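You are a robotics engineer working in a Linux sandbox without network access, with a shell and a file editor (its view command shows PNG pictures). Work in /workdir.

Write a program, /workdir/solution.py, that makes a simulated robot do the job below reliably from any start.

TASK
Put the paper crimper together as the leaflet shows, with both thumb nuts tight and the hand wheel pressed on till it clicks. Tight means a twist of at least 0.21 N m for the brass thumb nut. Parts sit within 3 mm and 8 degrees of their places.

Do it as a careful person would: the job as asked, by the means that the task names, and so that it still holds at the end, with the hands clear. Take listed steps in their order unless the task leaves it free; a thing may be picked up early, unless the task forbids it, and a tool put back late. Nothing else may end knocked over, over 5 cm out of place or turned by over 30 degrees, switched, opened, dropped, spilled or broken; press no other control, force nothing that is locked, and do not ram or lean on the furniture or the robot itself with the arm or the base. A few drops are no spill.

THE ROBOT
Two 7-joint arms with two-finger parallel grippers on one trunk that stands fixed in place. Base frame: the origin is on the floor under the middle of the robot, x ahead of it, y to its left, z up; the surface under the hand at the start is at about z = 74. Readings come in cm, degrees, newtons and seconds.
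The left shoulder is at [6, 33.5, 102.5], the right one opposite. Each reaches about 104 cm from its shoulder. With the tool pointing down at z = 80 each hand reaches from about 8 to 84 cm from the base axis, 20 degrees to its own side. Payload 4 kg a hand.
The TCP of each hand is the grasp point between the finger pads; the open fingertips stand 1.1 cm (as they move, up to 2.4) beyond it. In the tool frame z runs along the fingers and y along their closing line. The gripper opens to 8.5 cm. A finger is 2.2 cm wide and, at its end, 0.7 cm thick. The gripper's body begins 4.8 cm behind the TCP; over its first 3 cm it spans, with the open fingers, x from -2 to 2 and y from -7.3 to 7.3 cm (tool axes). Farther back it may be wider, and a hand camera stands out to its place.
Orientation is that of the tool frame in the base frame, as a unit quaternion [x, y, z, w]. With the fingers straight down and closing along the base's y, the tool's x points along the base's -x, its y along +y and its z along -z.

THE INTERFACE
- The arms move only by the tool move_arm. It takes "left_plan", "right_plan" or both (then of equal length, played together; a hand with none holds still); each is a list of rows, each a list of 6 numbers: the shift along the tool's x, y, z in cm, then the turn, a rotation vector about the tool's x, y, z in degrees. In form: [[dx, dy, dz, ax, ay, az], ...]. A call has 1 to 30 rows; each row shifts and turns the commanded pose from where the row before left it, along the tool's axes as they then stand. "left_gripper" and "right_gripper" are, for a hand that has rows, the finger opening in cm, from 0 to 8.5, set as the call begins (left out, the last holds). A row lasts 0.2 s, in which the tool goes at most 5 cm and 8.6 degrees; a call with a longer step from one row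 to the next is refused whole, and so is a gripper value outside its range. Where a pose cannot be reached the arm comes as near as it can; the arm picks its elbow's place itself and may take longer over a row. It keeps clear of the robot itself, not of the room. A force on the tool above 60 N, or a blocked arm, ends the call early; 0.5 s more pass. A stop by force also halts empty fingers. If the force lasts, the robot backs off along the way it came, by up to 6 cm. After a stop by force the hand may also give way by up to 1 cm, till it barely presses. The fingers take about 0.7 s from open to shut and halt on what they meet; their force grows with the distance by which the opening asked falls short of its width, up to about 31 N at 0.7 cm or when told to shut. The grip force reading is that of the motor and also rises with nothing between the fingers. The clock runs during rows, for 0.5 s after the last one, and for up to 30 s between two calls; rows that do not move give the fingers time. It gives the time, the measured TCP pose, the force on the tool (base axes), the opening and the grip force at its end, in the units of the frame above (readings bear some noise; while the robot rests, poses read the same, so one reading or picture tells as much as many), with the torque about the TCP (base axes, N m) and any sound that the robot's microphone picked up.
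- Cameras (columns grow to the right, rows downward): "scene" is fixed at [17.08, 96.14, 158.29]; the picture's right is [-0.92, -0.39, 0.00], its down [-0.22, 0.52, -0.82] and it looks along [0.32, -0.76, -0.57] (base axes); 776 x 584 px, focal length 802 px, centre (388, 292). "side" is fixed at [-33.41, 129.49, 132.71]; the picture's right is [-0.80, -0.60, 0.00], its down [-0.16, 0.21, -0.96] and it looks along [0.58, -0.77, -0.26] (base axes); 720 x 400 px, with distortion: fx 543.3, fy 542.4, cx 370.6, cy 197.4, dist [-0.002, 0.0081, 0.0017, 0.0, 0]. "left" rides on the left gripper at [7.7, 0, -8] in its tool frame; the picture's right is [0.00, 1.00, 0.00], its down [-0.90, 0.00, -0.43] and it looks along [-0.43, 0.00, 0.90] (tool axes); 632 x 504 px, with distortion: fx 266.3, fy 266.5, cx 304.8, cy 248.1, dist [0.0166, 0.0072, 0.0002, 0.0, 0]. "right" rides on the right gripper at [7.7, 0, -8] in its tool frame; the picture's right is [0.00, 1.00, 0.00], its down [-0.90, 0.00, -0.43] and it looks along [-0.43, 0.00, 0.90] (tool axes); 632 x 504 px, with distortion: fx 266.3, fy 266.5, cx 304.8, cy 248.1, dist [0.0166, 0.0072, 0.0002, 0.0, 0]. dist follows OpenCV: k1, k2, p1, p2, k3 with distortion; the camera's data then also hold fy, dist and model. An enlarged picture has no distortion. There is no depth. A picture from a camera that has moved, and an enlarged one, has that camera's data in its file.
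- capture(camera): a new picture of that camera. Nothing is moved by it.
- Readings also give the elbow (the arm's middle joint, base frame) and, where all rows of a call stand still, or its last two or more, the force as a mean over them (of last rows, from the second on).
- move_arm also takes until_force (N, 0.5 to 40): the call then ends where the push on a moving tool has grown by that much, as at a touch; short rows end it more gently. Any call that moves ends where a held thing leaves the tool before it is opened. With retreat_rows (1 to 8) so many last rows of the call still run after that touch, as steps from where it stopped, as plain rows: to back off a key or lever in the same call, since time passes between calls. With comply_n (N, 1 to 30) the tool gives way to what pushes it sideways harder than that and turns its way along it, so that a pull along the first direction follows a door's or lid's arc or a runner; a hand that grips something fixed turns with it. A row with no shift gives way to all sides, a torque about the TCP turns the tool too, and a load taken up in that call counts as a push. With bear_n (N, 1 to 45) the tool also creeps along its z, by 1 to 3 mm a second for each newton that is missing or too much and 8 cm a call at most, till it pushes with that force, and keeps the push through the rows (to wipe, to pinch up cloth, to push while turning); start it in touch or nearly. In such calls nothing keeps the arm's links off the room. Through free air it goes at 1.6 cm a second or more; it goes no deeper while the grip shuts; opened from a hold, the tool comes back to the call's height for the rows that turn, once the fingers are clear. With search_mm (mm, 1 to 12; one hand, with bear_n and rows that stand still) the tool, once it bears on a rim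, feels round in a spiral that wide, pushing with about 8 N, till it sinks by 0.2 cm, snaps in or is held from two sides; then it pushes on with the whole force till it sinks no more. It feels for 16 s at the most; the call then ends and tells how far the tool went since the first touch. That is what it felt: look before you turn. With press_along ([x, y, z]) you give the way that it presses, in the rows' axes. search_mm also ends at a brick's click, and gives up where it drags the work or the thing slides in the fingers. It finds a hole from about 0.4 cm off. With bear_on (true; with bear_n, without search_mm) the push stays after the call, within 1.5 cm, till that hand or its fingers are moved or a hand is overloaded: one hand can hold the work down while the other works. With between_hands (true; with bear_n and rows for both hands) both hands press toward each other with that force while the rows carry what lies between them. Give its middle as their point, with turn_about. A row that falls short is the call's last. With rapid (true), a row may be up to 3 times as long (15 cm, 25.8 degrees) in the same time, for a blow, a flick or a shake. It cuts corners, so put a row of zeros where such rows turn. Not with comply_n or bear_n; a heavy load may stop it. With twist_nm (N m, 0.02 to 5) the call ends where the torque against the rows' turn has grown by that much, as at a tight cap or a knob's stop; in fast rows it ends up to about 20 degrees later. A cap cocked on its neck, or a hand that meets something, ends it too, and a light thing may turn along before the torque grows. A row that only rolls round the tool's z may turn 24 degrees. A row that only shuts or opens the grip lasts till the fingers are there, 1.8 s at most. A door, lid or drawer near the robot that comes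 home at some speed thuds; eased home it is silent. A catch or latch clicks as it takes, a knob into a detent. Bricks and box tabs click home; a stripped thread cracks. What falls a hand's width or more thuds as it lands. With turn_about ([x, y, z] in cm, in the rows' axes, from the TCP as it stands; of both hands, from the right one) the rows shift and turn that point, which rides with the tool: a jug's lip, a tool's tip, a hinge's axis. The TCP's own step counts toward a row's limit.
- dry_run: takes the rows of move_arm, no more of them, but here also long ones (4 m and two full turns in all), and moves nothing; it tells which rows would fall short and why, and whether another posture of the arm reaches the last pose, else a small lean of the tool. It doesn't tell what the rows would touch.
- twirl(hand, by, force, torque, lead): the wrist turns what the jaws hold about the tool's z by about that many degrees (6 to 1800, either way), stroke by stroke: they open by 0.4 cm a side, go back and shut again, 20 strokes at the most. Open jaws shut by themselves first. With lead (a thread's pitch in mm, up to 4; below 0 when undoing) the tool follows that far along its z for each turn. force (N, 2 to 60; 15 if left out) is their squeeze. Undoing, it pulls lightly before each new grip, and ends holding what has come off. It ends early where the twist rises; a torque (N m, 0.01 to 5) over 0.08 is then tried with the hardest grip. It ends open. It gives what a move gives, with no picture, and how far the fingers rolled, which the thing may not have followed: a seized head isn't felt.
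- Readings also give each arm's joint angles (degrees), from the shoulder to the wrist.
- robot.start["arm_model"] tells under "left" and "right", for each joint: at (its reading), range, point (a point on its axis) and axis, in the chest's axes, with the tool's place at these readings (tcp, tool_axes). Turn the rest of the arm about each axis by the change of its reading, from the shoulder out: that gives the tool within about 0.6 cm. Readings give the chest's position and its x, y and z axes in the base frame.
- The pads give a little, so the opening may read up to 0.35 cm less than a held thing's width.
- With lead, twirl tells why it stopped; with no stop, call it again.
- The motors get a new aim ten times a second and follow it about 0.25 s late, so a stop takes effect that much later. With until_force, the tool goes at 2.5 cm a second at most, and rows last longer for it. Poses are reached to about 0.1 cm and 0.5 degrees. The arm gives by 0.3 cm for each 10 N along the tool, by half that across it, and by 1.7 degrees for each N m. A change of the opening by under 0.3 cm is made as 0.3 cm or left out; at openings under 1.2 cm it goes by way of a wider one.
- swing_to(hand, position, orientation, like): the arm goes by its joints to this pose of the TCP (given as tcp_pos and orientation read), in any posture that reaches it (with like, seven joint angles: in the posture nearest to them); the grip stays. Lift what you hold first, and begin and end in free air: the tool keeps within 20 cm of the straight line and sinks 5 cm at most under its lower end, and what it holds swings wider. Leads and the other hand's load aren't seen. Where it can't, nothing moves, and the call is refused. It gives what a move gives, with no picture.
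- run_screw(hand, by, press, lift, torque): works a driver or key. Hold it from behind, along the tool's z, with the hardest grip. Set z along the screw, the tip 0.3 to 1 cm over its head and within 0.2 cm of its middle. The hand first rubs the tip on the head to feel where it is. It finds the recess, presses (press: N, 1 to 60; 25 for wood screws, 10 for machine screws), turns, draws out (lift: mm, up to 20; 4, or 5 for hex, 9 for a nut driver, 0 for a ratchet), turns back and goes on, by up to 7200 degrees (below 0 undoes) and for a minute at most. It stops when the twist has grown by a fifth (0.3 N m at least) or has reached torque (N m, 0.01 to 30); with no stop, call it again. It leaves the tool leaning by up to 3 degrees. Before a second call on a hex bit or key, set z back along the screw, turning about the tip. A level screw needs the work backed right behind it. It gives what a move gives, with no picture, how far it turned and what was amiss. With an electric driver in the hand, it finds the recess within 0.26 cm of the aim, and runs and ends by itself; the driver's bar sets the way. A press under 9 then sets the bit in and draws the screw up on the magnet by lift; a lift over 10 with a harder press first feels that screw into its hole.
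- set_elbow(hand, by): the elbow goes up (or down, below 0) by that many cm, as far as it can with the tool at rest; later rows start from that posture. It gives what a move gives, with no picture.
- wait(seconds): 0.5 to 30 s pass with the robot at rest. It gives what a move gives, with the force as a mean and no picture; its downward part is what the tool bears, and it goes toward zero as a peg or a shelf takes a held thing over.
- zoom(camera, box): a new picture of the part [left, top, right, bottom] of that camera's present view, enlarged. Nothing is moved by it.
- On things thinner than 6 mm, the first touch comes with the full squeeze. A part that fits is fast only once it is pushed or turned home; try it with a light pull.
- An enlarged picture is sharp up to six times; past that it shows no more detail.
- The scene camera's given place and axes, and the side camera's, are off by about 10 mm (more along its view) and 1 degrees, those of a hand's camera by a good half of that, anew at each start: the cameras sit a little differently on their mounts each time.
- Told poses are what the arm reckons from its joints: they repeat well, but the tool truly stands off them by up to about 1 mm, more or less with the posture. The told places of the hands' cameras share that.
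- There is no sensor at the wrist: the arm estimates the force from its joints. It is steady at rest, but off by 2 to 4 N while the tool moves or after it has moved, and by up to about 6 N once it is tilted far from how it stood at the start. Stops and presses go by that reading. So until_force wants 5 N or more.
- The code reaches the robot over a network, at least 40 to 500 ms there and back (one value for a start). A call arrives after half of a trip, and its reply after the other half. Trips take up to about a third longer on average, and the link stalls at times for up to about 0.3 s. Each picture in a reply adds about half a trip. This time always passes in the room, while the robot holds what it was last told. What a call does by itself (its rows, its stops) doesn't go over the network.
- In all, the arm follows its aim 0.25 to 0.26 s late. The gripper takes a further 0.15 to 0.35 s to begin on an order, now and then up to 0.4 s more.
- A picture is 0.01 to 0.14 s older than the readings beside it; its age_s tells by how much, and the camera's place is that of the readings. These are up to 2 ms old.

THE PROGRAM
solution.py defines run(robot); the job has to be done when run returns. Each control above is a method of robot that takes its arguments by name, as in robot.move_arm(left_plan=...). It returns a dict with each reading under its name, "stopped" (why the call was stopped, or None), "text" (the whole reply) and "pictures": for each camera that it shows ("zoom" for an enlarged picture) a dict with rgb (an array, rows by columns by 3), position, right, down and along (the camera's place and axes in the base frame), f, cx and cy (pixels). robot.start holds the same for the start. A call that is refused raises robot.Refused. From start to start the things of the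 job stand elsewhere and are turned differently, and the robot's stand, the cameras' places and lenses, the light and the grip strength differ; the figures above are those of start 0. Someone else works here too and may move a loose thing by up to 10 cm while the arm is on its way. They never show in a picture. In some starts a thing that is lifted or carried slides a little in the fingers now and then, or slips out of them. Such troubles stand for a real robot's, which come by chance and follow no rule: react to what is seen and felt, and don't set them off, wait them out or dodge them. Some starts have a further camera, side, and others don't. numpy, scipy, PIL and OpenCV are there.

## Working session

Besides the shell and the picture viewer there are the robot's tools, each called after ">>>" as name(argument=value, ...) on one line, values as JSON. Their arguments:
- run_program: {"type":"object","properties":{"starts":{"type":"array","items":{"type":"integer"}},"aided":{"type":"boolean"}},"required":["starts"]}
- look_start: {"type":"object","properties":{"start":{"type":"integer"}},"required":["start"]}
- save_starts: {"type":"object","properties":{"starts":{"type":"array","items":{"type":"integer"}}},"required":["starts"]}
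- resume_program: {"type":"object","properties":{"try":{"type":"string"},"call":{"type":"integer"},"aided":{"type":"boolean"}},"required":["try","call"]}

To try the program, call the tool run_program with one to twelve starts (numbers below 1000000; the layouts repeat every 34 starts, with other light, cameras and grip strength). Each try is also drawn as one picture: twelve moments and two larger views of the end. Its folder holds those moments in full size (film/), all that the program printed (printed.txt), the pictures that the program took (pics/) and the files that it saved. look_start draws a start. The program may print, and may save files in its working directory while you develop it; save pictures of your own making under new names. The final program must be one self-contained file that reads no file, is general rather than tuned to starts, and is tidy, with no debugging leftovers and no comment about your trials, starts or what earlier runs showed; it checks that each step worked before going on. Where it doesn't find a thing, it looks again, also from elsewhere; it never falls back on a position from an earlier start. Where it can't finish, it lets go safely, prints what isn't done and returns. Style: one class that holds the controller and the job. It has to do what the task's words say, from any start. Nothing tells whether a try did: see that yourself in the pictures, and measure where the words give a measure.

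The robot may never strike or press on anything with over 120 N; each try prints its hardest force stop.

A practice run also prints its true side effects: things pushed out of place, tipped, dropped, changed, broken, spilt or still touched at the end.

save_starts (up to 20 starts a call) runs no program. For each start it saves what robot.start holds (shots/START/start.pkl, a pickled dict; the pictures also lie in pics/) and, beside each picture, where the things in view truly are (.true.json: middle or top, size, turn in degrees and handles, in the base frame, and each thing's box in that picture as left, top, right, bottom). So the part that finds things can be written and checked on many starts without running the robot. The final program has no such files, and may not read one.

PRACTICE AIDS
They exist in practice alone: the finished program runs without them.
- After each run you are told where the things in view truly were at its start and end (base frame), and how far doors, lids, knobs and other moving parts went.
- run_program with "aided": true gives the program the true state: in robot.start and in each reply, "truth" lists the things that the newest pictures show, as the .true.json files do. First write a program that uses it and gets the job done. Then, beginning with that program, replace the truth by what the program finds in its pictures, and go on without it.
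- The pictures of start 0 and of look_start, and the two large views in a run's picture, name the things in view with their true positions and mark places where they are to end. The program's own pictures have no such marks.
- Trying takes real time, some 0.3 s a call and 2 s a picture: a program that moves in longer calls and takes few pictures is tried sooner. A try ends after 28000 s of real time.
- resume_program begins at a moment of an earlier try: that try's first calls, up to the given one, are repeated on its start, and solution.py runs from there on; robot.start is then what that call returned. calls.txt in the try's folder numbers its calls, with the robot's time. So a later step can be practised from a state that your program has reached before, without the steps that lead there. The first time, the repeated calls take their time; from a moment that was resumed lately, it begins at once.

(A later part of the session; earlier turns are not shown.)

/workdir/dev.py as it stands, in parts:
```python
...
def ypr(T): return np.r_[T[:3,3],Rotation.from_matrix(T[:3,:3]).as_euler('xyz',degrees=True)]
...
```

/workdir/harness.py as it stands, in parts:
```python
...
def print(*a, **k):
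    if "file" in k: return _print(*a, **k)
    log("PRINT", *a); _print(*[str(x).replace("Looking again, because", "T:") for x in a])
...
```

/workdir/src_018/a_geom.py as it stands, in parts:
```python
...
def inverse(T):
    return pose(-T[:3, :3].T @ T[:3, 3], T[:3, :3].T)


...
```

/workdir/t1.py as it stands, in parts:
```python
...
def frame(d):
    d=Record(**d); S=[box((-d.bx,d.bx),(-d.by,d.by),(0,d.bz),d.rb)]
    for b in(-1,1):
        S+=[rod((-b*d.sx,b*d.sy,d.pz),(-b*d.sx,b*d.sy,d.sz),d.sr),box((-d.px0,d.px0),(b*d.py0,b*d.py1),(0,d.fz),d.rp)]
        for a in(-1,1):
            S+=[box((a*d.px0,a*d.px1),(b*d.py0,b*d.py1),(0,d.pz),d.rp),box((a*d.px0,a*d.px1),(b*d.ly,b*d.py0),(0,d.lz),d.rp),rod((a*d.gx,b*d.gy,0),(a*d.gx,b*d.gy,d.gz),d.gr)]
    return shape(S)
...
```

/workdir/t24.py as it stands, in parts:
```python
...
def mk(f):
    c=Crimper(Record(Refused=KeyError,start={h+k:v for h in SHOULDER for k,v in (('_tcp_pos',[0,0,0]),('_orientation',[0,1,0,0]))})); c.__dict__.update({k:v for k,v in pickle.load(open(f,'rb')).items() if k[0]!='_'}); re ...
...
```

>>> run_program(starts=[76,77,78,79,80,81,82,83,84,85,86,87], aided=true)

```text
start 76: the program ran to its end; ended at 983 s after 332 calls; force stops 0; side effects: none; picture: runs/019_start76/film.png
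truly, at the start (base frame, cm): wooden feed block middle [49.6, 19.5, 76.6], turned 161.0 degrees; wooden feed block middle [53.6, -32.8, 76.6], turned 25.0 degrees; purple crimping roller middle [73.8, 22.0, 76.7], turned -1.0 degrees; teal crimping roller middle [73.8, -25.1, 76.7], turned 4.0 degrees; bearing block middle [52.6, 29.0, 75.9], turned -97.0 degrees; bearing block middle [48.7, 11.4, 75.4], turned -110.0 degrees; bearing block middle [59.4, 22.2, 75.9], turned -140.0 degrees; bearing block middle [55.6, -15.9, 75.9], turned 100.0 degrees; crimper bridge middle [66.5, 22.0, 76.3], turned -90.0 degrees; brass thumb nut middle [60.8, -20.3, 75.6], turned 32.0 degrees; brass thumb nut middle [53.1, -25.9, 75.6], turned 12.0 degrees; red hand wheel middle [65.0, -32.4, 77.1], turned 0.0 degrees; crimper frame middle [59.5, -1.5, 80.4], turned -90.0 degrees; crimper project board middle [64.0, -1.5, 75.7], turned -90.0 degrees
truly, at the end (base frame, cm): wooden feed block middle [54.1, -1.4, 78.0], turned 90.0 degrees; wooden feed block middle [65.0, -1.4, 78.0], turned 90.0 degrees; purple crimping roller middle [59.5, -1.4, 78.3], turned 180.0 degrees; teal crimping roller middle [59.6, -2.6, 81.4], turned -180.0 degrees; bearing block middle [59.6, -8.9, 79.8], turned -89.0 degrees; bearing block middle [59.5, -8.8, 82.9], turned -90.0 degrees; bearing block middle [59.5, 5.9, 82.9], turned 90.0 degrees; bearing block middle [59.5, 6.0, 79.8], turned 90.0 degrees; crimper bridge middle [59.5, -1.5, 84.4], turned 90.0 degrees; brass thumb nut middle [60.8, -20.3, 75.6], turned 32.0 degrees; brass thumb nut middle [58.3, -13.6, 75.6], turned 18.0 degrees; red hand wheel middle [65.0, -32.4, 77.1], turned 0.0 degrees; crimper frame middle [59.5, -1.5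, 80.4], turned -90.0 degrees; crimper project board middle [64.0, -1.5, 75.7], turned -90.0 degrees
T: dev drop wood 29/30 at [ 5. -0.  6.]
T: dev drop purple 21/22 at [ 0. -0. 12.]
T: dev drop teal 19/22 at [ 0.  0. 12.]
T: dev drop bearing 20/20 at [-0. -7. 13.]
T: dev drop bridge 29/30 at [-0.  0. 14.]
T: dev drop nut 12/17 at [ 1. -8. 17.]
T: no left thumb nut is found within reach
T: no left thumb nut is found within reach
T: no left thumb nut is found within reach
T: no left thumb nut is found within reach
25, in fit_parts
    self.recover(seats)
    ~~~~~~~~~~~~^^^^^^^
  File "solution.py", line 1650, in recover
    if s._n > 4: raise KeyError("dev: too many troubles")
                 ^^^^^^^^^^^^^^^^^^^^^^^^^^^^^^^^^^^^^^^^
KeyError: 'dev: too many troubles'

calls 332 clock 981.9 done 9

start 77: the program ran to its end; ended at 1660 s after 602 calls; force stops 0; side effects: none; picture: runs/019_start77/film.png
truly, at the start (base frame, cm): wooden feed block middle [57.8, 26.4, 76.3], turned -123.0 degrees; wooden feed block middle [62.0, -14.0, 76.6], turned -144.0 degrees; purple crimping roller middle [83.8, 27.0, 76.7], turned -5.0 degrees; teal crimping roller middle [83.8, -20.1, 76.7], turned 0.0 degrees; bearing block middle [61.3, 37.4, 75.9], turned -21.0 degrees; bearing block middle [67.5, 37.9, 75.9], turned -147.0 degrees; bearing block middle [69.8, 25.7, 75.9], turned 90.0 degrees; bearing block middle [67.2, 16.7, 75.9], turned 41.0 degrees; crimper bridge middle [76.5, 27.0, 76.3], turned -90.0 degrees; brass thumb nut middle [58.3, 17.8, 74.7], turned 73.0 degrees; brass thumb nut middle [61.4, -25.5, 75.6], turned -173.0 degrees; red hand wheel middle [75.0, -27.4, 77.1], turned 0.0 degrees; crimper frame middle [69.5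, 3.5, 80.4], turned -90.0 degrees; crimper project board middle [74.0, 3.5, 75.7], turned -90.0 degrees
truly, at the end (base frame, cm): wooden feed block middle [64.1, 3.4, 78.0], turned 90.0 degrees; wooden feed block middle [75.1, 3.6, 78.0], turned 90.0 degrees; purple crimping roller middle [69.5, 3.5, 78.3], turned -180.0 degrees; teal crimping roller middle [69.5, 2.4, 81.4], turned -180.0 degrees; bearing block middle [69.6, -3.9, 79.8], turned -90.0 degrees; bearing block middle [69.5, -3.9, 82.9], turned -90.0 degrees; bearing block middle [69.6, 10.9, 79.8], turned 90.0 degrees; bearing block middle [69.5, 10.8, 82.9], turned 90.0 degrees; crimper bridge middle [69.6, 3.5, 84.4], turned -90.0 degrees; brass thumb nut middle [68.0, 10.2, 86.1], turned 45.0 degrees; brass thumb nut middle [71.1, -3.2, 86.1], turned -137.0 degrees; red hand wheel middle [69.5, -6.8, 81.4], turned -180.0 degrees
T: dev drop wood 27/32 at [-5.  0. 10.]
T: dev drop purple 20/22 at [ 0.  0. 12.]
T: dev drop bearing 26/30 at [-1. -7. 15.]
T: the bearing has left the fingers
T: dev drop teal 17/22 at [-0. -0. 16.]
T: no upper left bearing block is found within reach
T: no upper left bearing block is found within reach
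T: no upper left bearing block is found within reach
T: dev drop bridge 21/21 at [-0.  0. 13.]
T: the nut has left the fingers
T: dev drop nut 17/18 at [-2.  7. 15.]
T: the fingers missed the nut
T: the nut has left the fingers
T: the fingers missed the nut
T: dev drop wheel 29/29 at [ -0. -13.   8.]
The crimper is put together.
calls 602 clock 1660.0 done 12

start 78: the program ran to its end; ended at 1963 s after 717 calls; force stops 0; side effects: none; picture: runs/019_start78/film.png
truly, at the start (base frame, cm): wooden feed block middle [52.8, 23.8, 76.3], turned 53.0 degrees; wooden feed block middle [55.5, -14.0, 76.6], turned 149.0 degrees; purple crimping roller middle [78.8, 27.0, 76.7], turned -4.0 degrees; teal crimping roller middle [78.8, -20.1, 76.7], turned 1.0 degrees; bearing block middle [66.9, 38.3, 75.9], turned -77.0 degrees; bearing block middle [53.9, 38.4, 75.5], turned -178.0 degrees; bearing block middle [62.1, 26.6, 75.9], turned -178.0 degrees; bearing block middle [63.2, 18.2, 75.9], turned -23.0 degrees; crimper bridge middle [71.5, 27.0, 76.3], turned -90.0 degrees; brass thumb nut middle [53.3, 7.9, 74.7], turned 70.0 degrees; brass thumb nut middle [56.7, -27.3, 75.6], turned -175.0 degrees; red hand wheel middle [70.0, -27.4, 77.1], turned 0.0 degrees; crimper frame middle [64.5, 3.5, 80.4], turned -90.0 degrees; crimper project board middle [69.0, 3.5, 75.7], turned -90.0 degrees
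truly, at the end (base frame, cm): wooden feed block middle [70.1, 3.5, 78.0], turned 90.0 degrees; wooden feed block middle [59.1, 3.5, 78.0], turned 90.0 degrees; purple crimping roller middle [64.6, 3.5, 78.3], turned 1.0 degrees; teal crimping roller middle [64.6, 2.3, 81.4], turned 1.0 degrees; bearing block middle [64.6, -3.9, 79.8], turned -90.0 degrees; bearing block middle [64.6, 10.8, 82.9], turned 90.0 degrees; bearing block middle [64.6, 10.9, 79.8], turned 90.0 degrees; bearing block middle [64.6, -3.9, 82.9], turned -90.0 degrees; crimper bridge middle [64.6, 3.5, 84.4], turned 90.0 degrees; brass thumb nut middle [63.0, 10.2, 86.1], turned -135.0 degrees; brass thumb nut middle [66.1, -3.2, 86.1], turned -137.0 degrees; red hand wheel middle [64.6, -6.9, 81.4], turned 0.0 degrees
T: dev drop wood 15/15 at [-5. -0.  6.]
T: dev drop teal 19/22 at [-0. -0. 12.]
T: dev drop bearing 20/24 at [-0.  9. 15.]
T: dev drop bridge 27/30 at [ 0. -0. 14.]
T: no bridge is found within reach
T: no bridge is found within reach
T: dev drop nut 20/21 at [ 1. -7. 15.]
T: dev drop nut 15/17 at [-1.  7. 15.]
T: dev drop wheel 15/16 at [ -0. -13.   8.]
The crimper is put together.
calls 717 clock 1963.2 done 12

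start 79: the program ran to its end; ended at 1283 s after 508 calls; force stops 0; side effects: none; picture: runs/019_start79/film.png
truly, at the start (base frame, cm): wooden feed block middle [48.0, 27.8, 76.3], turned 139.0 degrees; wooden feed block middle [48.6, -10.3, 76.3], turned -76.0 degrees; purple crimping roller middle [73.8, 32.0, 76.7], turned -2.0 degrees; teal crimping roller middle [73.8, -15.1, 76.7], turned 3.0 degrees; bearing block middle [57.3, 37.4, 75.9], turned -46.0 degrees; bearing block middle [68.9, 43.4, 75.9], turned 49.0 degrees; bearing block middle [48.5, 45.2, 75.0], turned 70.0 degrees; bearing block middle [57.8, 29.2, 75.9], turned 121.0 degrees; crimper bridge middle [66.5, 32.0, 76.3], turned -90.0 degrees; brass thumb nut middle [55.7, -26.6, 75.6], turned -21.0 degrees; brass thumb nut middle [59.0, -18.2, 75.6], turned -113.0 degrees; red hand wheel middle [65.0, -22.4, 77.1], turned 0.0 degrees; crimper frame middle [59.5, 8.5, 80.4], turned -90.0 degrees; crimper project board middle [64.0, 8.5, 75.7], turned -90.0 degrees
truly, at the end (base frame, cm): wooden feed block middle [53.9, 8.5, 78.0], turned 90.0 degrees; wooden feed block middle [65.0, 8.4, 78.0], turned -90.0 degrees; purple crimping roller middle [59.5, 8.4, 78.3], turned 180.0 degrees; teal crimping roller middle [59.5, 7.5, 81.4], turned 180.0 degrees; bearing block middle [59.5, 1.1, 79.8], turned -90.0 degrees; bearing block middle [59.5, 1.2, 82.9], turned -90.0 degrees; bearing block middle [59.5, 15.9, 82.9], turned 89.0 degrees; bearing block middle [59.5, 15.9, 79.8], turned 90.0 degrees; crimper bridge middle [59.5, 8.5, 84.4], turned 90.0 degrees; brass thumb nut middle [41.8, 7.3, 74.7], turned 16.0 degrees; brass thumb nut middle [61.0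, 1.8, 86.1], turned -78.0 degrees; red hand wheel middle [65.0, -22.4, 77.1], turned 0.0 degrees; crimper frame middle [59.5, 8.5, 80.4], turned -90.0 degrees; crimper project board middle [64.0, 8.5, 75.7], turned -90.0 degrees; crimper leaflet middle [91.0, 13.2, 87.3], turned -92.0 degrees
T: dev drop purple 29/31 at [-0.  0. 12.]
T: the teal has left the fingers
T: dev drop bearing 23/24 at [ 0.  9. 13.]
T: dev drop bearing 13/18 at [-0. -9. 17.]
T: dev drop nut 19/23 at [ 2. -7. 17.]
T: the fingers missed the nut
T: the nut has left the fingers
T: the fingers missed the nut
T: the fingers missed the nut
T: the fingers missed the nut
25, in fit_parts
    self.recover(seats)
    ~~~~~~~~~~~~^^^^^^^
  File "solution.py", line 1650, in recover
    if s._n > 4: raise KeyError("dev: too many troubles")
                 ^^^^^^^^^^^^^^^^^^^^^^^^^^^^^^^^^^^^^^^^
KeyError: 'dev: too many troubles'

calls 508 clock 1283.2 done 10

start 80: the program ran to its end; ended at 943 s after 407 calls; force stops 0; side effects: none; picture: runs/019_start80/film.png
truly, at the start (base frame, cm): wooden feed block middle [49.7, 17.8, 76.6], turned -99.0 degrees; wooden feed block middle [53.7, -18.5, 76.6], turned -35.0 degrees; purple crimping roller middle [68.8, 22.0, 76.7], turned -5.0 degrees; teal crimping roller middle [68.8, -25.1, 76.7], turned 1.0 degrees; bearing block middle [47.8, 29.9, 75.9], turned 80.0 degrees; bearing block middle [74.3, 28.6, 75.5], turned 34.0 degrees; bearing block middle [56.0, 27.3, 75.9], turned 73.0 degrees; bearing block middle [42.9, -12.1, 75.0], turned -10.0 degrees; crimper bridge middle [61.5, 22.0, 76.3], turned -90.0 degrees; brass thumb nut middle [49.5, -30.4, 75.6], turned -166.0 degrees; brass thumb nut middle [60.7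, -38.8, 74.9], turned 28.0 degrees; red hand wheel middle [60.0, -32.4, 77.1], turned 0.0 degrees; crimper frame middle [54.5, -1.5, 80.4], turned -90.0 degrees; crimper project board middle [59.0, -1.5, 75.7], turned -90.0 degrees
truly, at the end (base frame, cm): wooden feed block middle [60.0, -1.4, 78.0], turned 90.0 degrees; wooden feed block middle [49.0, -1.4, 78.0], turned 90.0 degrees; purple crimping roller middle [54.5, -1.4, 78.3], turned 180.0 degrees; teal crimping roller middle [54.5, -2.4, 81.4], turned 1.0 degrees; bearing block middle [54.5, -8.8, 79.8], turned -90.0 degrees; bearing block middle [54.5, 6.0, 82.9], turned 90.0 degrees; bearing block middle [54.6, 6.0, 79.8], turned 90.0 degrees; bearing block middle [54.5, -8.8, 82.9], turned -90.0 degrees; crimper bridge middle [54.5, -1.5, 84.4], turned 91.0 degrees; brass thumb nut middle [53.0, 5.2, 86.1], turned -136.0 degrees; brass thumb nut middle [56.1, -8.2, 86.1], turned -173.0 degrees; red hand wheel middle [54.5, -11.6, 81.4], turned 0.0 degrees
T: dev drop wood 29/34 at [ 5. -0. 10.]
T: dev drop purple 20/22 at [-0.  0. 12.]
T: dev drop bearing 17/18 at [-0.  7. 13.]
T: dev drop bearing 26/30 at [-0. -7. 16.]
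T: dev drop bridge 30/30 at [-0.  0. 14.]
T: dev drop nut 15/19 at [ 1. -7. 17.]
T: the left arm fell short on its way
The crimper is put together.
calls 407 clock 943.5 done 12

start 81: the program ran to its end; ended at 803 s after 355 calls; force stops 0; side effects: none; picture: runs/019_start81/film.png
truly, at the start (base frame, cm): wooden feed block middle [54.6, 13.7, 76.6], turned 16.0 degrees; wooden feed block middle [56.2, -23.0, 76.6], turned -166.0 degrees; purple crimping roller middle [78.8, 22.0, 76.7], turned -1.0 degrees; teal crimping roller middle [78.8, -25.1, 76.7], turned 4.0 degrees; bearing block middle [67.9, 36.7, 75.1], turned 12.0 degrees; bearing block middle [57.2, 35.3, 75.6], turned 68.0 degrees; bearing block middle [64.0, 17.7, 75.9], turned 105.0 degrees; bearing block middle [64.8, 12.4, 75.9], turned -90.0 degrees; crimper bridge middle [71.5, 22.0, 76.3], turned -90.0 degrees; brass thumb nut middle [72.4, -24.6, 75.6], turned 26.0 degrees; brass thumb nut middle [61.5, -30.0, 75.6], turned -4.0 degrees; red hand wheel middle [70.0, -32.4, 77.1], turned 0.0 degrees; crimper frame middle [64.5, -1.5, 80.4], turned -90.0 degrees
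truly, at the end (base frame, cm): wooden feed block middle [70.0, -1.5, 78.0], turned -90.0 degrees; wooden feed block middle [59.1, -1.4, 78.0], turned -90.0 degrees; purple crimping roller middle [64.4, -1.6, 78.3], turned 179.0 degrees; teal crimping roller middle [64.5, -2.4, 81.4], turned 180.0 degrees; bearing block middle [64.4, -8.9, 82.9], turned -90.0 degrees; bearing block middle [64.5, -8.9, 79.8], turned -90.0 degrees; bearing block middle [64.5, 5.9, 79.8], turned 90.0 degrees; bearing block middle [64.5, 5.9, 82.9], turned 90.0 degrees; crimper bridge middle [64.6, -1.5, 84.4], turned -90.0 degrees; brass thumb nut middle [66.0, -8.2, 86.1], turned 75.0 degrees; brass thumb nut middle [63.0, 5.2, 86.1], turned 45.0 degrees; red hand wheel middle [64.4, -11.6, 81.4], turned 0.0 degrees
T: dev drop wood 15/17 at [-5. -0.  6.]
T: dev drop teal 19/22 at [-0. -0. 12.]
T: dev drop bearing 16/18 at [-0. -9. 13.]
T: dev drop nut 20/25 at [-2.  4. 17.]
The crimper is put together.
calls 355 clock 803.2 done 12

start 82: the program ran to its end; ended at 1045 s after 423 calls; force stops 0; side effects: none; picture: runs/019_start82/film.png
truly, at the start (base frame, cm): wooden feed block middle [58.8, 20.3, 76.4], turned 28.0 degrees; wooden feed block middle [60.3, -10.0, 76.6], turned -170.0 degrees; purple crimping roller middle [83.8, 27.0, 76.7], turned -4.0 degrees; teal crimping roller middle [83.8, -20.1, 76.7], turned 0.0 degrees; bearing block middle [75.8, 38.8, 75.9], turned 30.0 degrees; bearing block middle [68.5, 19.9, 75.9], turned 163.0 degrees; bearing block middle [69.8, 25.7, 75.9], turned 90.0 degrees; bearing block middle [58.9, 30.4, 75.4], turned 108.0 degrees; crimper bridge middle [76.5, 27.0, 76.3], turned -90.0 degrees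; brass thumb nut middle [61.2, -22.1, 75.6], turned -96.0 degrees; brass thumb nut middle [68.6, -34.3, 74.7], turned 142.0 degrees; red hand wheel middle [75.0, -27.4, 77.1], turned 0.0 degrees; crimper frame middle [69.5, 3.5, 80.4], turned -90.0 degrees; crimper project board middle [74.0, 3.5, 75.7], turned -90.0 degrees
truly, at the end (base frame, cm): wooden feed block middle [64.1, 3.5, 78.0], turned -90.0 degrees; wooden feed block middle [75.1, 3.5, 78.0], turned 90.0 degrees; purple crimping roller middle [69.6, 3.5, 78.3], turned 180.0 degrees; teal crimping roller middle [69.5, 2.7, 81.4], turned 1.0 degrees; bearing block middle [69.5, 11.0, 82.9], turned 90.0 degrees; bearing block middle [69.5, -3.8, 79.8], turned -90.0 degrees; bearing block middle [69.6, 11.0, 79.8], turned 90.0 degrees; bearing block middle [69.5, -3.8, 82.9], turned -90.0 degrees; crimper bridge middle [69.6, 3.5, 84.4], turned -90.0 degrees; brass thumb nut middle [71.0, -3.1, 86.1], turned -15.0 degrees; brass thumb nut middle [68.0, 10.3, 86.1], turned -105.0 degrees; red hand wheel middle [69.5, -6.6, 81.4], turned 0.0 degrees
T: dev drop purple 19/22 at [-0.  0. 12.]
T: dev drop bearing 13/16 at [ 0.  7. 13.]
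T: dev drop bearing 37/37 at [-1. -7. 13.]
T: dev drop bearing 22/26 at [-0.  7. 15.]
T: no upper left bearing block is found within reach
T: dev drop bearing 18/20 at [-0. -7. 13.]
The crimper is put together.
calls 423 clock 1044.8 done 12

start 83: the program ran to its end; ended at 969 s after 423 calls; force stops 0; side effects: none; picture: runs/019_start83/film.png
truly, at the start (base frame, cm): wooden feed block middle [49.0, 26.7, 76.4], turned -122.0 degrees; wooden feed block middle [48.2, -8.5, 76.3], turned 122.0 degrees; purple crimping roller middle [73.8, 32.0, 76.7], turned -4.0 degrees; teal crimping roller middle [73.8, -15.1, 76.7], turned 0.0 degrees; bearing block middle [58.0, 27.7, 75.9], turned 65.0 degrees; bearing block middle [55.0, 37.1, 75.9], turned -173.0 degrees; bearing block middle [51.4, 46.9, 75.1], turned 173.0 degrees; bearing block middle [60.7, 22.5, 75.9], turned 148.0 degrees; crimper bridge middle [66.5, 32.0, 76.3], turned -90.0 degrees; brass thumb nut middle [50.8, -20.3, 75.6], turned 98.0 degrees; brass thumb nut middle [56.3, -28.9, 74.7], turned -17.0 degrees; red hand wheel middle [65.0, -22.4, 77.1], turned 0.0 degrees; crimper frame middle [59.5, 8.5, 80.4], turned -90.0 degrees; crimper project board middle [64.0, 8.5, 75.7], turned -90.0 degrees; crimper leaflet middle [91.7, 9.0, 87.3], turned -86.0 degrees
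truly, at the end (base frame, cm): wooden feed block middle [65.0, 8.5, 78.0], turned 90.0 degrees; wooden feed block middle [54.1, 8.6, 78.0], turned -90.0 degrees; purple crimping roller middle [59.5, 8.5, 78.3], turned 178.0 degrees; teal crimping roller middle [59.5, 7.6, 81.4], turned 0.0 degrees; bearing block middle [59.5, 1.1, 79.8], turned -90.0 degrees; bearing block middle [59.5, 15.9, 79.8], turned 90.0 degrees; bearing block middle [59.5, 1.2, 82.9], turned -90.0 degrees; bearing block middle [59.5, 15.9, 82.9], turned 90.0 degrees; crimper bridge middle [59.6, 8.5, 84.4], turned 90.0 degrees; brass thumb nut middle [61.0, 1.8, 86.1], turned 165.0 degrees; brass thumb nut middle [58.0, 15.2, 86.1], turned -15.0 degrees; red hand wheel middle [59.5, -1.6, 81.4], turned 0.0 degrees
T: dev drop wood 24/26 at [5. 0. 6.]
T: dev drop wood 32/33 at [ 6. -0.  8.]
T: dev drop purple 29/31 at [-0. -0. 12.]
T: the bearing has left the fingers
T: dev drop teal 17/22 at [-0. -0. 16.]
T: dev drop bearing 15/16 at [-0.  9. 13.]
T: dev drop bridge 30/30 at [ 7. 23. 11.]
T: the bridge has left the fingers
T: the nut has left the fingers
The crimper is put together.
calls 423 clock 969.2 done 12

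start 84: the program ran to its end; ended at 991 s after 366 calls; force stops 0; side effects: none; picture: runs/019_start84/film.png
truly, at the start (base frame, cm): wooden feed block middle [49.4, 25.3, 76.5], turned 144.0 degrees; wooden feed block middle [53.3, -17.2, 76.6], turned -111.0 degrees; purple crimping roller middle [73.8, 27.0, 76.7], turned -1.0 degrees; teal crimping roller middle [73.8, -20.1, 76.7], turned 3.0 degrees; bearing block middle [62.4, 39.3, 75.9], turned -154.0 degrees; bearing block middle [59.3, 32.5, 75.9], turned -139.0 degrees; bearing block middle [59.8, 25.7, 75.9], turned 90.0 degrees; bearing block middle [47.8, 34.3, 75.3], turned -41.0 degrees; crimper bridge middle [66.5, 27.0, 76.3], turned -90.0 degrees; brass thumb nut middle [67.5, -31.9, 75.6], turned 18.0 degrees; brass thumb nut middle [52.2, -28.5, 75.6], turned 135.0 degrees; red hand wheel middle [65.0, -27.4, 77.1], turned 0.0 degrees; crimper frame middle [59.5, 3.5, 80.4], turned -90.0 degrees; crimper project board middle [64.0, 3.5, 75.7], turned -90.0 degrees
truly, at the end (base frame, cm): wooden feed block middle [65.0, 3.5, 78.0], turned 90.0 degrees; wooden feed block middle [54.1, 3.5, 78.0], turned -90.0 degrees; purple crimping roller middle [59.5, 3.6, 78.3], turned 180.0 degrees; teal crimping roller middle [59.5, 2.5, 81.4], turned 180.0 degrees; bearing block middle [64.8, -12.4, 75.9], turned 34.0 degrees; bearing block middle [59.5, -3.8, 79.8], turned -90.0 degrees; bearing block middle [52.7, 20.3, 76.0], turned 157.0 degrees; bearing block middle [59.5, 10.9, 79.8], turned 90.0 degrees; crimper bridge middle [66.5, 27.0, 76.3], turned -90.0 degrees; brass thumb nut middle [67.5, -31.9, 75.6], turned 18.0 degrees; brass thumb nut middle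 [52.2, -28.5, 75.6], turned 135.0 degrees; red hand wheel middle [65.0, -27.4, 77.1], turned 0.0 degrees; crimper frame middle [59.5, 3.5, 80.4], turned -90.0 degrees; crimper project board middle [64.0, 3.5, 75.7], turned -90.0 degrees; crimper leaflet middle [90.9, -2.2, 87.3], turned -94.0 degrees
T: dev drop wood 19/19 at [-6. -0.  6.]
T: the wood has left the fingers
T: the wood has left the fingers
T: dev drop bearing 30/30 at [-0. -7. 13.]
T: dev drop bearing 16/16 at [-0.  7. 14.]
T: no upper left bearing block is found within reach
T: the fingers missed the bearing
T: no upper left bearing block is found within reach
T: no upper left bearing block is found within reach
T: no upper left bearing block is found within reach
25, in fit_parts
    self.recover(seats)
    ~~~~~~~~~~~~^^^^^^^
  File "solution.py", line 1650, in recover
    if s._n > 4: raise KeyError("dev: too many troubles")
                 ^^^^^^^^^^^^^^^^^^^^^^^^^^^^^^^^^^^^^^^^
KeyError: 'dev: too many troubles'

calls 366 clock 990.5 done 6

start 85: the program ran to its end; ended at 2402 s after 1001 calls; force stops 0; side effects: crimper nut0 on the floor; picture: runs/019_start85/film.png
truly, at the start (base frame, cm): wooden feed block middle [48.4, 21.9, 76.4], turned 44.0 degrees; wooden feed block middle [63.9, -20.1, 76.6], turned 91.0 degrees; purple crimping roller middle [73.8, 27.0, 76.7], turned -4.0 degrees; teal crimping roller middle [73.8, -20.1, 76.7], turned 2.0 degrees; bearing block middle [80.0, 34.4, 75.0], turned -101.0 degrees; bearing block middle [54.2, 33.9, 75.9], turned 23.0 degrees; bearing block middle [65.8, 39.3, 75.9], turned -126.0 degrees; bearing block middle [55.4, 39.5, 75.9], turned -72.0 degrees; crimper bridge middle [66.5, 27.0, 76.3],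 turned -90.0 degrees; brass thumb nut middle [54.2, -27.2, 75.6], turned 128.0 degrees; brass thumb nut middle [48.1, -15.9, 74.7], turned -79.0 degrees; red hand wheel middle [65.0, -27.4, 77.1], turned 0.0 degrees; crimper frame middle [59.5, 3.5, 80.4], turned -90.0 degrees; crimper project board middle [64.0, 3.5, 75.7], turned -90.0 degrees
truly, at the end (base frame, cm): wooden feed block middle [65.1, 3.5, 78.0], turned -90.0 degrees; wooden feed block middle [54.1, 3.5, 78.0], turned -90.0 degrees; purple crimping roller middle [59.6, 3.5, 78.3], turned 0.0 degrees; teal crimping roller middle [59.5, 2.2, 81.4], turned -180.0 degrees; bearing block middle [59.5, -3.9, 82.9], turned -90.0 degrees; bearing block middle [59.5, 10.8, 79.8], turned 90.0 degrees; bearing block middle [59.5, 10.9, 82.9], turned 90.0 degrees; bearing block middle [59.5, -3.9, 79.8], turned -90.0 degrees; crimper bridge middle [59.5, 3.6, 84.4], turned 90.0 degrees; brass thumb nut middle [-3.2, 32.5, 0.7], turned 86.0 degrees; brass thumb nut middle [61.0, -3.2, 86.1], turned 17.0 degrees; red hand wheel middle [65.0, -27.4, 77.1], turned 0.0 degrees; crimper frame middle [59.5, 3.5, 80.4], turned -90.0 degrees
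T: dev drop wood 34/35 at [-5.  0.  6.]
T: dev drop wood 22/26 at [-10.  19.   9.]
T: the wood has left the fingers
T: the wood has left the fingers
T: the wood has left the fingers
T: dev drop bearing 16/17 at [-5. 31. 11.]
T: dev drop teal 21/22 at [-0.  0. 12.]
T: dev drop bridge 29/30 at [ 0. -0. 14.]
T: dev drop nut 20/21 at [ 1. -7. 15.]
T: dev drop nut 15/17 at [-2.  7. 15.]
T: no left thumb nut is found within reach
T: no left thumb nut is found within reach
T: no left thumb nut is found within reach
T: no left thumb nut is found within reach
25, in fit_parts
    self.recover(seats)
    ~~~~~~~~~~~~^^^^^^^
  File "solution.py", line 1650, in recover
    if s._n > 4: raise KeyError("dev: too many troubles")
                 ^^^^^^^^^^^^^^^^^^^^^^^^^^^^^^^^^^^^^^^^
KeyError: 'dev: too many troubles'

calls 1001 clock 2401.3 done 10

start 86: the program ran to its end; ended at 2286 s after 751 calls; force stops 0; side effects: none; picture: runs/019_start86/film.png
truly, at the start (base frame, cm): wooden feed block middle [49.8, 35.6, 76.3], turned 176.0 degrees; wooden feed block middle [55.5, -36.3, 76.6], turned 18.0 degrees; purple crimping roller middle [73.8, 22.0, 76.7], turned -3.0 degrees; teal crimping roller middle [73.8, -25.1, 76.7], turned 2.0 degrees; bearing block middle [47.9, 17.2, 75.3], turned 46.0 degrees; bearing block middle [55.0, 27.6, 75.9], turned -149.0 degrees; bearing block middle [48.7, 23.9, 75.5], turned 130.0 degrees; bearing block middle [56.4, 19.1, 75.9], turned 123.0 degrees; crimper bridge middle [66.5, 22.0, 76.3], turned -90.0 degrees; brass thumb nut middle [48.9, -24.5, 74.9], turned -139.0 degrees; brass thumb nut middle [57.5, -24.8, 75.6], turned -47.0 degrees; red hand wheel middle [65.0, -32.4, 77.1], turned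 0.0 degrees; crimper frame middle [59.5, -1.5, 80.4], turned -90.0 degrees; crimper project board middle [64.0, -1.5, 75.7], turned -90.0 degrees
truly, at the end (base frame, cm): wooden feed block middle [54.0, -1.6, 78.0], turned 91.0 degrees; wooden feed block middle [65.0, -1.5, 78.0], turned 91.0 degrees; purple crimping roller middle [59.5, -1.5, 78.3], turned 179.0 degrees; teal crimping roller middle [59.5, -2.7, 81.4], turned 0.0 degrees; bearing block middle [59.5, -8.9, 79.8], turned -90.0 degrees; bearing block middle [59.5, 5.9, 82.9], turned 90.0 degrees; bearing block middle [59.5, -8.8, 82.9], turned -90.0 degrees; bearing block middle [59.5, 5.8, 79.8], turned 90.0 degrees; crimper bridge middle [59.5, -1.6, 84.4], turned -90.0 degrees; brass thumb nut middle [58.0, 5.2, 86.1], turned -85.0 degrees; brass thumb nut middle [61.1, -8.2, 86.1], turned 15.0 degrees; red hand wheel middle [59.5, -11.9, 81.4], turned -180.0 degrees
T: dev drop wood 32/32 at [5. 0. 6.]
T: the left arm fell short on its way
T: no front wooden block is found within reach
T: the left arm fell short on its way
T: no front wooden block is found within reach
T: dev drop purple 27/32 at [-0.  0. 16.]
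T: dev drop bearing 24/28 at [-0. -7. 15.]
T: dev drop bearing 11/16 at [ 0.  7. 17.]
T: dev drop bearing 28/33 at [-0.  9. 17.]
T: dev drop bridge 26/30 at [ 0. -0. 16.]
T: no bridge is found within reach
T: the bridge has left the fingers
T: dev drop wheel 28/29 at [ -0. -13.   8.]
The crimper is put together.
calls 751 clock 2285.9 done 12

start 87: the program ran to its end; ended at 972 s after 324 calls; force stops 0; side effects: none; picture: runs/019_start87/film.png
truly, at the start (base frame, cm): wooden feed block middle [50.8, 16.8, 76.6], turned -171.0 degrees; wooden feed block middle [50.6, -25.7, 76.6], turned 38.0 degrees; purple crimping roller middle [73.8, 22.0, 76.7], turned -3.0 degrees; teal crimping roller middle [73.8, -25.1, 76.7], turned 2.0 degrees; bearing block middle [57.8, 33.9, 75.9], turned 172.0 degrees; bearing block middle [60.2, 11.4, 75.9], turned 172.0 degrees; bearing block middle [59.8, 20.7, 75.9], turned 90.0 degrees; bearing block middle [54.6, 23.6, 75.9], turned 1.0 degrees; crimper bridge middle [66.5, 22.0, 76.3], turned -90.0 degrees; brass thumb nut middle [64.2, -26.0, 75.6], turned -168.0 degrees; brass thumb nut middle [58.6, -21.2, 75.6], turned 102.0 degrees; red hand wheel middle [65.0, -32.4, 77.1], turned 0.0 degrees; crimper frame middle [59.5, -1.5, 80.4], turned -90.0 degrees; crimper project board middle [64.0, -1.5, 75.7], turned -90.0 degrees
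truly, at the end (base frame, cm): wooden feed block middle [54.0, -1.4, 78.0], turned 90.0 degrees; wooden feed block middle [65.1, -1.4, 78.0], turned 90.0 degrees; purple crimping roller middle [59.5, -1.4, 78.3], turned 180.0 degrees; teal crimping roller middle [59.5, -2.5, 81.4], turned 180.0 degrees; bearing block middle [59.5, 5.9, 79.8], turned 90.0 degrees; bearing block middle [60.2, 11.4, 75.9], turned 172.0 degrees; bearing block middle [59.5, -8.9, 79.8], turned -91.0 degrees; bearing block middle [57.1, 19.0, 75.9], turned 123.0 degrees; crimper bridge middle [41.4, -1.7, 74.4], turned 91.0 degrees; brass thumb nut middle [64.2, -26.0, 75.6], turned -168.0 degrees; brass thumb nut middle [58.6, -21.2, 75.6], turned 102.0 degrees; red hand wheel middle [65.0, -32.4, 77.1], turned 0.0 degrees; crimper frame middle [59.5, -1.5, 80.4], turned -90.0 degrees; crimper project board middle [64.0, -1.5, 75.7], turned -90.0 degrees
T: dev drop wood 25/25 at [-6. -0.  6.]
T: dev drop bearing 19/20 at [ 0.  7. 13.]
T: dev drop teal 17/22 at [ 0. -0. 16.]
T: no upper left bearing block is found within reach
T: no upper left bearing block is found within reach
T: no upper left bearing block is found within reach
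T: no upper left bearing block is found within reach
T: no upper left bearing block is found within reach
25, in fit_parts
    self.recover(seats)
    ~~~~~~~~~~~~^^^^^^^
  File "solution.py", line 1650, in recover
    if s._n > 4: raise KeyError("dev: too many troubles")
                 ^^^^^^^^^^^^^^^^^^^^^^^^^^^^^^^^^^^^^^^^
KeyError: 'dev: too many troubles'

calls 324 clock 971.3 done 6
```

```bash
cd /workdir; for s in 87 77 82 84; do echo "== $s"; grep -v "^  #\|^survey" runs/019_start$s/log.txt | grep -B7 -A7 -m1 "no upper left" | cut -c1-220; done
```

```text
== 87
#210 line_up frame [ 0.07 -0.06  0.03 -0.02  0.07  0.04] home [  59.49    0.05   84.11 -179.9   -19.82   90.08] off [ 0.02  0.07 -0.08 -0.03 -0.22  0.11]
#213 inspect teal roller short -0.04 sure 1.01 frame [ 0.07 -0.07  0.02 -0.12  0.08  0.13]
#213 CHOOSE RESCUE bridge play 0.50 left c0.3 w4.8 pick 62/101/56 l1 put 62/101/56 l1 tcp [-0.    0.03  1.26] cam [-0.  1.] 14.0s
#216 look_again bridge True [66.45 21.9  76.41  0.24  0.2   0.12] moved [-0.01 -0.1   0.13 -0.01  0.69  0.03]
#222 held bridge score 0.50 moved [-0.03 -0.02 -0.05  0.01 -0.05 -0.25]
#225 held bridge score 0.50 moved [ 0.25  0.07  0.01 -0.   -0.24  0.11]
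#229 look_again bridge True [41.47 -1.73 74.5  -0.05 -0.08  0.7 ] moved [ 0.01  0.11 -0.72 -5.85  0.06  0.23]
PRINT Looking again, because no upper left bearing block is found within reach
#232 inspect upper left bearing block short 0.21 sure 0.39 frame [-0.02  0.01  0.04 -0.04 -0.05 -0.07]
#236 inspect upper right bearing block short 0.22 sure 0.30 frame [0.01 0.   0.02 0.11 0.09 0.05]
#244 search_frame bearing [[0.7, 13.0, 1.0, -179.5, -0.3, -99.0], [0.7, 13.0, 1.0, -0.5, 0.3, 81.0]] 19s
  found [('bearing', [0.7, 13.0, 1.0, -179.5, -0.3, -99.0], False), ('bearing', [0.7, 13.0, 1.0, -0.5, 0.3, 81.0], False)]
PRINT Looking again, because no upper left bearing block is found within reach
#256 inspect upper left bearing block short 0.22 sure 0.40 frame [-0.03  0.02  0.04 -0.02 -0.05 -0.06]
#260 inspect upper right bearing block short 0.28 sure 0.34 frame [ 0.   -0.01  0.04  0.11  0.1   0.03]
== 77
#201 CHOOSE teal roller right c1.6 w3.0 pick 68/99/61 l20 put 69/48/67 l17 tcp [-0.   -1.    1.62] cam [0.03 0.99] 0.2s
#203 look_again teal True [  74.22   -4.79   79.7   156.08    5.83 -163.97] moved [ 0.04  0.05 -0.    0.03  0.    0.08]
#211 held teal score 0.41 moved [-0.05 -0.03 -0.03  0.03 -0.22  0.25]
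#211 line_up frame [ 0.05 -0.02 -0.02 -0.    0.1   0.09] home [ 69.08   2.49  82.88 164.99   7.1   88.46] off [-0.08  0.01  4.11 -0.19 -0.25 -0.23]
#214 held teal score 0.48 moved [ 0.06  0.   -0.07  0.01  0.04  0.08]
#214 line_up frame [ 0.06 -0.03  0.04 -0.04  0.06  0.09] home [ 69.1    2.42  82.88 164.95   7.2   88.52] off [-0.02  0.06  0.05  0.26  0.06  0.14]
#217 inspect teal roller short 0.06 sure 1.07 frame [ 0.04 -0.03  0.05 -0.    0.09  0.11]
PRINT Looking again, because no upper left bearing block is found within reach
#221 inspect upper left bearing block short 0.35 sure 0.30 frame [-0.   -0.02  0.04 -0.05 -0.06 -0.03]
#225 inspect upper right bearing block short 0.34 sure 0.36 frame [ 0.03 -0.    0.    0.1   0.02  0.12]
#233 search_frame bearing [[-2.2, 13.2, 1.0, -0.2, 0.2, -48.7], [-2.5, 12.6, 2.2, 87.9, -15.5, -139.3]] 21s
  found [('bearing', [-2.2, 13.2, 1.0, -0.2, 0.2, -48.7], False), ('bearing', [-2.5, 12.6, 2.2, 87.9, -15.5, -139.3], False)]
#244 CHOOSE upper left bearing block left c2.1 w3.7 pick 64/-33/62 l0 put 69/20/77 l0 tcp [-0.   -0.   -2.51] cam [1. 0.] 1.0s
#246 look_again bearing True [ 67.    16.69  75.8   -0.33  -0.15 -48.77] moved [-0.13  0.04 -0.11 -0.37 -0.15 -0.06]
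#246 CHOOSE upper left bearing block left c7.8 w2.2 pick 52/-106/44 l45 put 64/64/69 l45 tcp [ 0.    3.13 -0.9 ] cam [-0.    0.71] 1.9s
== 82
#188 inspect upper right bearing block short 0.27 sure 0.35 frame [-0.02  0.03  0.02  0.08  0.01 -0.09]
#196 search_frame bearing [[-2.3, -16.4, 1.1, 98.8, -89.9, -135.5], [-2.2, -15.0, 2.5, 81.1, -23.8, -38.8]] 12s
  found [('bearing', [-2.3, -16.4, 1.1, 98.8, -89.9, -135.5], False), ('bearing', [-2.2, -15.0, 2.5, 81.1, -23.8, -38.8], False)]
#200 CHOOSE upper left bearing block left c6.8 w2.2 pick 68/-41/67 l48 put 64/-108/67 l38 tcp [0.   2.79 0.9 ] cam [-0.   -0.79] 1.1s
#202 look_again bearing True [ 67.84 -12.27  76.15 167.46  -4.22 -46.93] moved [  0.5   -0.77  -1.28  72.08 -45.66  14.59]
#202 CHOOSE RESCUE bearing play 0.50 right c2.1 w2.2 pick 65/18/58 l6 put 65/18/58 l6 tcp [ 0.   -1.54 -2.1 ] cam [0.74 0.67] 5.2s
#205 look_again bearing True [  67.21  -13.     75.99   87.28  -89.9  -123.91] moved [  -0.63   -0.73   -0.16  -91.33   65.31 -118.5 ]
PRINT Looking again, because no upper left bearing block is found within reach
#209 inspect upper left bearing block short -0.15 sure 0.42 frame [-0.01  0.01  0.08 -0.05 -0.05  0.14]
#213 inspect upper right bearing block short 0.23 sure 0.35 frame [-0.01  0.01  0.03  0.06  0.02 -0.09]
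#221 search_frame bearing [[-2.2, -15.1, 2.5, 81.1, -23.6, -39.3]] 13s
  found [('bearing', [-2.2, -15.1, 2.5, 81.1, -23.6, -39.3], False), ('bearing', [-12.0, 20.0, 0.0, 0.1, -0.0, -18.5], False)]
#230 CHOOSE upper left bearing block left c1.1 w3.7 pick 53/-8/44 l0 put 69/19/78 l0 tcp [-0.   -0.   -2.51] cam [ 1. -0.] 1.2s
#233 look_again bearing True [ 57.65  23.46  74.97   0.35  -0.64 -18.69] moved [ 0.01 -0.04  0.05  0.06 -0.67 -0.06]
#239 held bearing score 0.50 moved [ 0.07  0.03 -0.05  0.01  0.07  0.02]
== 84
#251 CHOOSE teal roller right c0.1 w3.0 pick 67/77/62 l5 put 66/55/70 l0 tcp [-0.    0.    1.47] cam [-0.  1.] 0.2s
#253 look_again teal True [ 73.82 -18.89  76.82  -0.16  -0.    -0.1 ] moved [-0.02  0.08  0.17 -0.76  0.   -0.1 ]
#260 held teal score 0.42 moved [ 0.23 -0.02  0.22  0.    0.48  0.24]
#260 line_up frame [-0.02 -0.02  0.06 -0.13  0.02 -0.17] home [  59.51    3.4    83.12 -179.98    0.65   90.12] off [-0.03  0.3   3.87  0.81 -0.02  0.21]
#263 held teal score 0.41 moved [ 0.05 -0.    0.03 -0.   -0.04 -0.03]
#263 line_up frame [-0.01 -0.01  0.1  -0.07  0.12 -0.11] home [  59.53    3.35   83.18 -179.88    0.56   90.14] off [-0.    0.05  0.06  0.15 -0.2   0.03]
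#266 inspect teal roller short -0.01 sure 0.97 frame [-0.03 -0.01  0.05 -0.07  0.03 -0.12]
PRINT Looking again, because no upper left bearing block is found within reach
#270 inspect upper left bearing block short 0.30 sure 0.36 frame [-0.01  0.01  0.07 -0.02 -0.07  0.22]
#274 inspect upper right bearing block short 0.16 sure 0.36 frame [-0.07 -0.04  0.08  0.08  0.05 -0.08]
#282 search_frame bearing [[5.1, -15.6, 1.1, 20.9, 82.6, -28.8], [5.2, -15.7, 0.9, 1.1, 0.7, -51.4]] 23s
  found [('bearing', [5.1, -15.6, 1.1, 20.9, 82.6, -28.8], False), ('bearing', [5.2, -15.7, 0.9, 1.1, 0.7, -51.4], False)]
#291 CHOOSE RESCUE bearing play 0.50 right c7.9 w1.9 pick 64/12/65 l8 put 64/12/65 l8 tcp [ 3.39 -0.04  0.  ] cam [0.77 0.63] 6.4s
#293 look_again bearing True [ 64.59 -12.02  75.95   1.8   -0.63 -50.81] moved [ -0.03  -0.05  -0.03 -64.62 -53.14  -4.29]
#293 CHOOSE RESCUE bearing play 0.50 right c7.1 w2.2 pick 67/19/72 l7 put 67/19/72 l7 tcp [ 0.    1.74 -3.21] cam [0.73 0.68] 8.2s
```

```bash
cd /workdir && export OMP_NUM_THREADS=1 OPENBLAS_NUM_THREADS=1 && python3 - <<'E'
from t24 import *
for s,n in ((87,213),(77,217),(84,266)):
    c=mk(f'runs/019_start{s}/state_{n:04d}.pkl'); print(c.frame[:3,3],[(p.kind,np.round(ypr(inverse(c.frame)@p.T),1).tolist()) for p in c.parts if p.kind=='bearing'])
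E
for s in 87 77 84; do grep -v "^  #\|^survey" runs/019_start$s/log.txt | grep "search_frame bearing" | cut -c1-200; echo; done
```

```text
[59.493 -1.558 74.883] [('bearing', [0.8, 13.0, 1.0, -179.5, 0.1, -98.9]), ('bearing', [0.7, 13.0, 1.0, -179.6, 0.1, -99.0])]
[69.384  3.47  74.867] []
[59.502  3.61  74.858] []
#117 search_frame bearing [[-1.7, 35.5, 1.0, -0.1, -0.0, 81.9], [0.3, 22.2, 1.0, 0.1, -0.1, 0.1], [0.8, 13.0, 1.0, -179.5, 0.1, -98.9], [0.7, 13.0, 1.0, -179.6, 0.1, -99.0]] 22s
#244 search_frame bearing [[0.7, 13.0, 1.0, -179.5, -0.3, -99.0], [0.7, 13.0, 1.0, -0.5, 0.3, 81.0]] 19s
#268 search_frame bearing [[0.7, 12.9, 1.0, 179.9, -0.2, -98.7], [0.7, 12.9, 1.0, 179.9, -0.2, -98.7]] 18s
#292 search_frame bearing [[0.7, 13.0, 1.0, -0.6, 0.4, 80.9], [0.7, 13.0, 1.0, 0.1, -0.0, 81.4]] 26s
#316 search_frame bearing [[0.7, 13.0, 1.0, -0.3, 0.3, 81.1], [0.7, 13.0, 1.0, -179.7, -0.1, -98.9]] 21s

#136 search_frame bearing [[-8.2, 33.9, 1.0, 0.0, 0.1, -111.0], [-2.3, 13.1, 1.0, 0.1, 0.1, -49.4], [-2.2, -2.9, 4.9, -178.4, 45.6, 0.8]] 13s
#159 search_frame bearing [[-8.2, 33.9, 1.0, 0.0, 0.1, -111.0], [-2.3, 13.1, 1.0, 0.1, 0.1, -49.4], [-2.3, 13.2, 1.0, -179.6, -0.0, 131.2]] 12s
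#233 search_frame bearing [[-2.2, 13.2, 1.0, -0.2, 0.2, -48.7], [-2.5, 12.6, 2.2, 87.9, -15.5, -139.3]] 21s
#263 search_frame bearing [[-2.3, 13.2, 1.0, -0.9, -0.3, -48.7], [-2.3, 13.2, 1.0, -179.3, 0.2, 131.3]] 18s
#289 search_frame bearing [[-2.3, 13.2, 1.0, -0.6, -0.2, -48.7], [-2.7, 12.7, 2.2, -83.9, 8.7, 46.1]] 25s

#181 search_frame bearing [[-0.1, 29.0, 0.9, 0.2, -0.0, 131.4], [0.4, 22.2, 0.9, 0.2, 0.4, 0.2], [-11.7, 30.8, 0.3, 0.7, 28.7, -131.1], [5.2, -15.7, 0.9, 0.9, 0.3, -51.4]] 12s
#229 search_frame bearing [[-11.7, 30.8, 0.3, 0.7, 28.7, -131.1], [5.2, -15.7, 0.9, 0.9, 0.3, -51.4], [5.3, -15.8, 0.8, 12.3, -84.8, -63.7]] 14s
#282 search_frame bearing [[5.1, -15.6, 1.1, 20.9, 82.6, -28.8], [5.2, -15.7, 0.9, 1.1, 0.7, -51.4]] 23s
#317 search_frame bearing [[5.3, -15.9, 1.0, 14.9, 85.2, -40.2], [5.3, -16.0, 1.0, 178.0, -0.8, 124.1]] 20s
#333 search_frame bearing [[5.3, -16.0, 0.9, 1.3, -1.1, -56.0], [5.3, -16.0, 0.9, 1.3, 0.3, -56.3]] 25s
#358 search_frame bearing [[5.4, -16.0, 0.8, 1.1, 0.5, -56.0], [5.4, -16.0, 0.8, 178.9, -0.7, 124.0]] 22s
```

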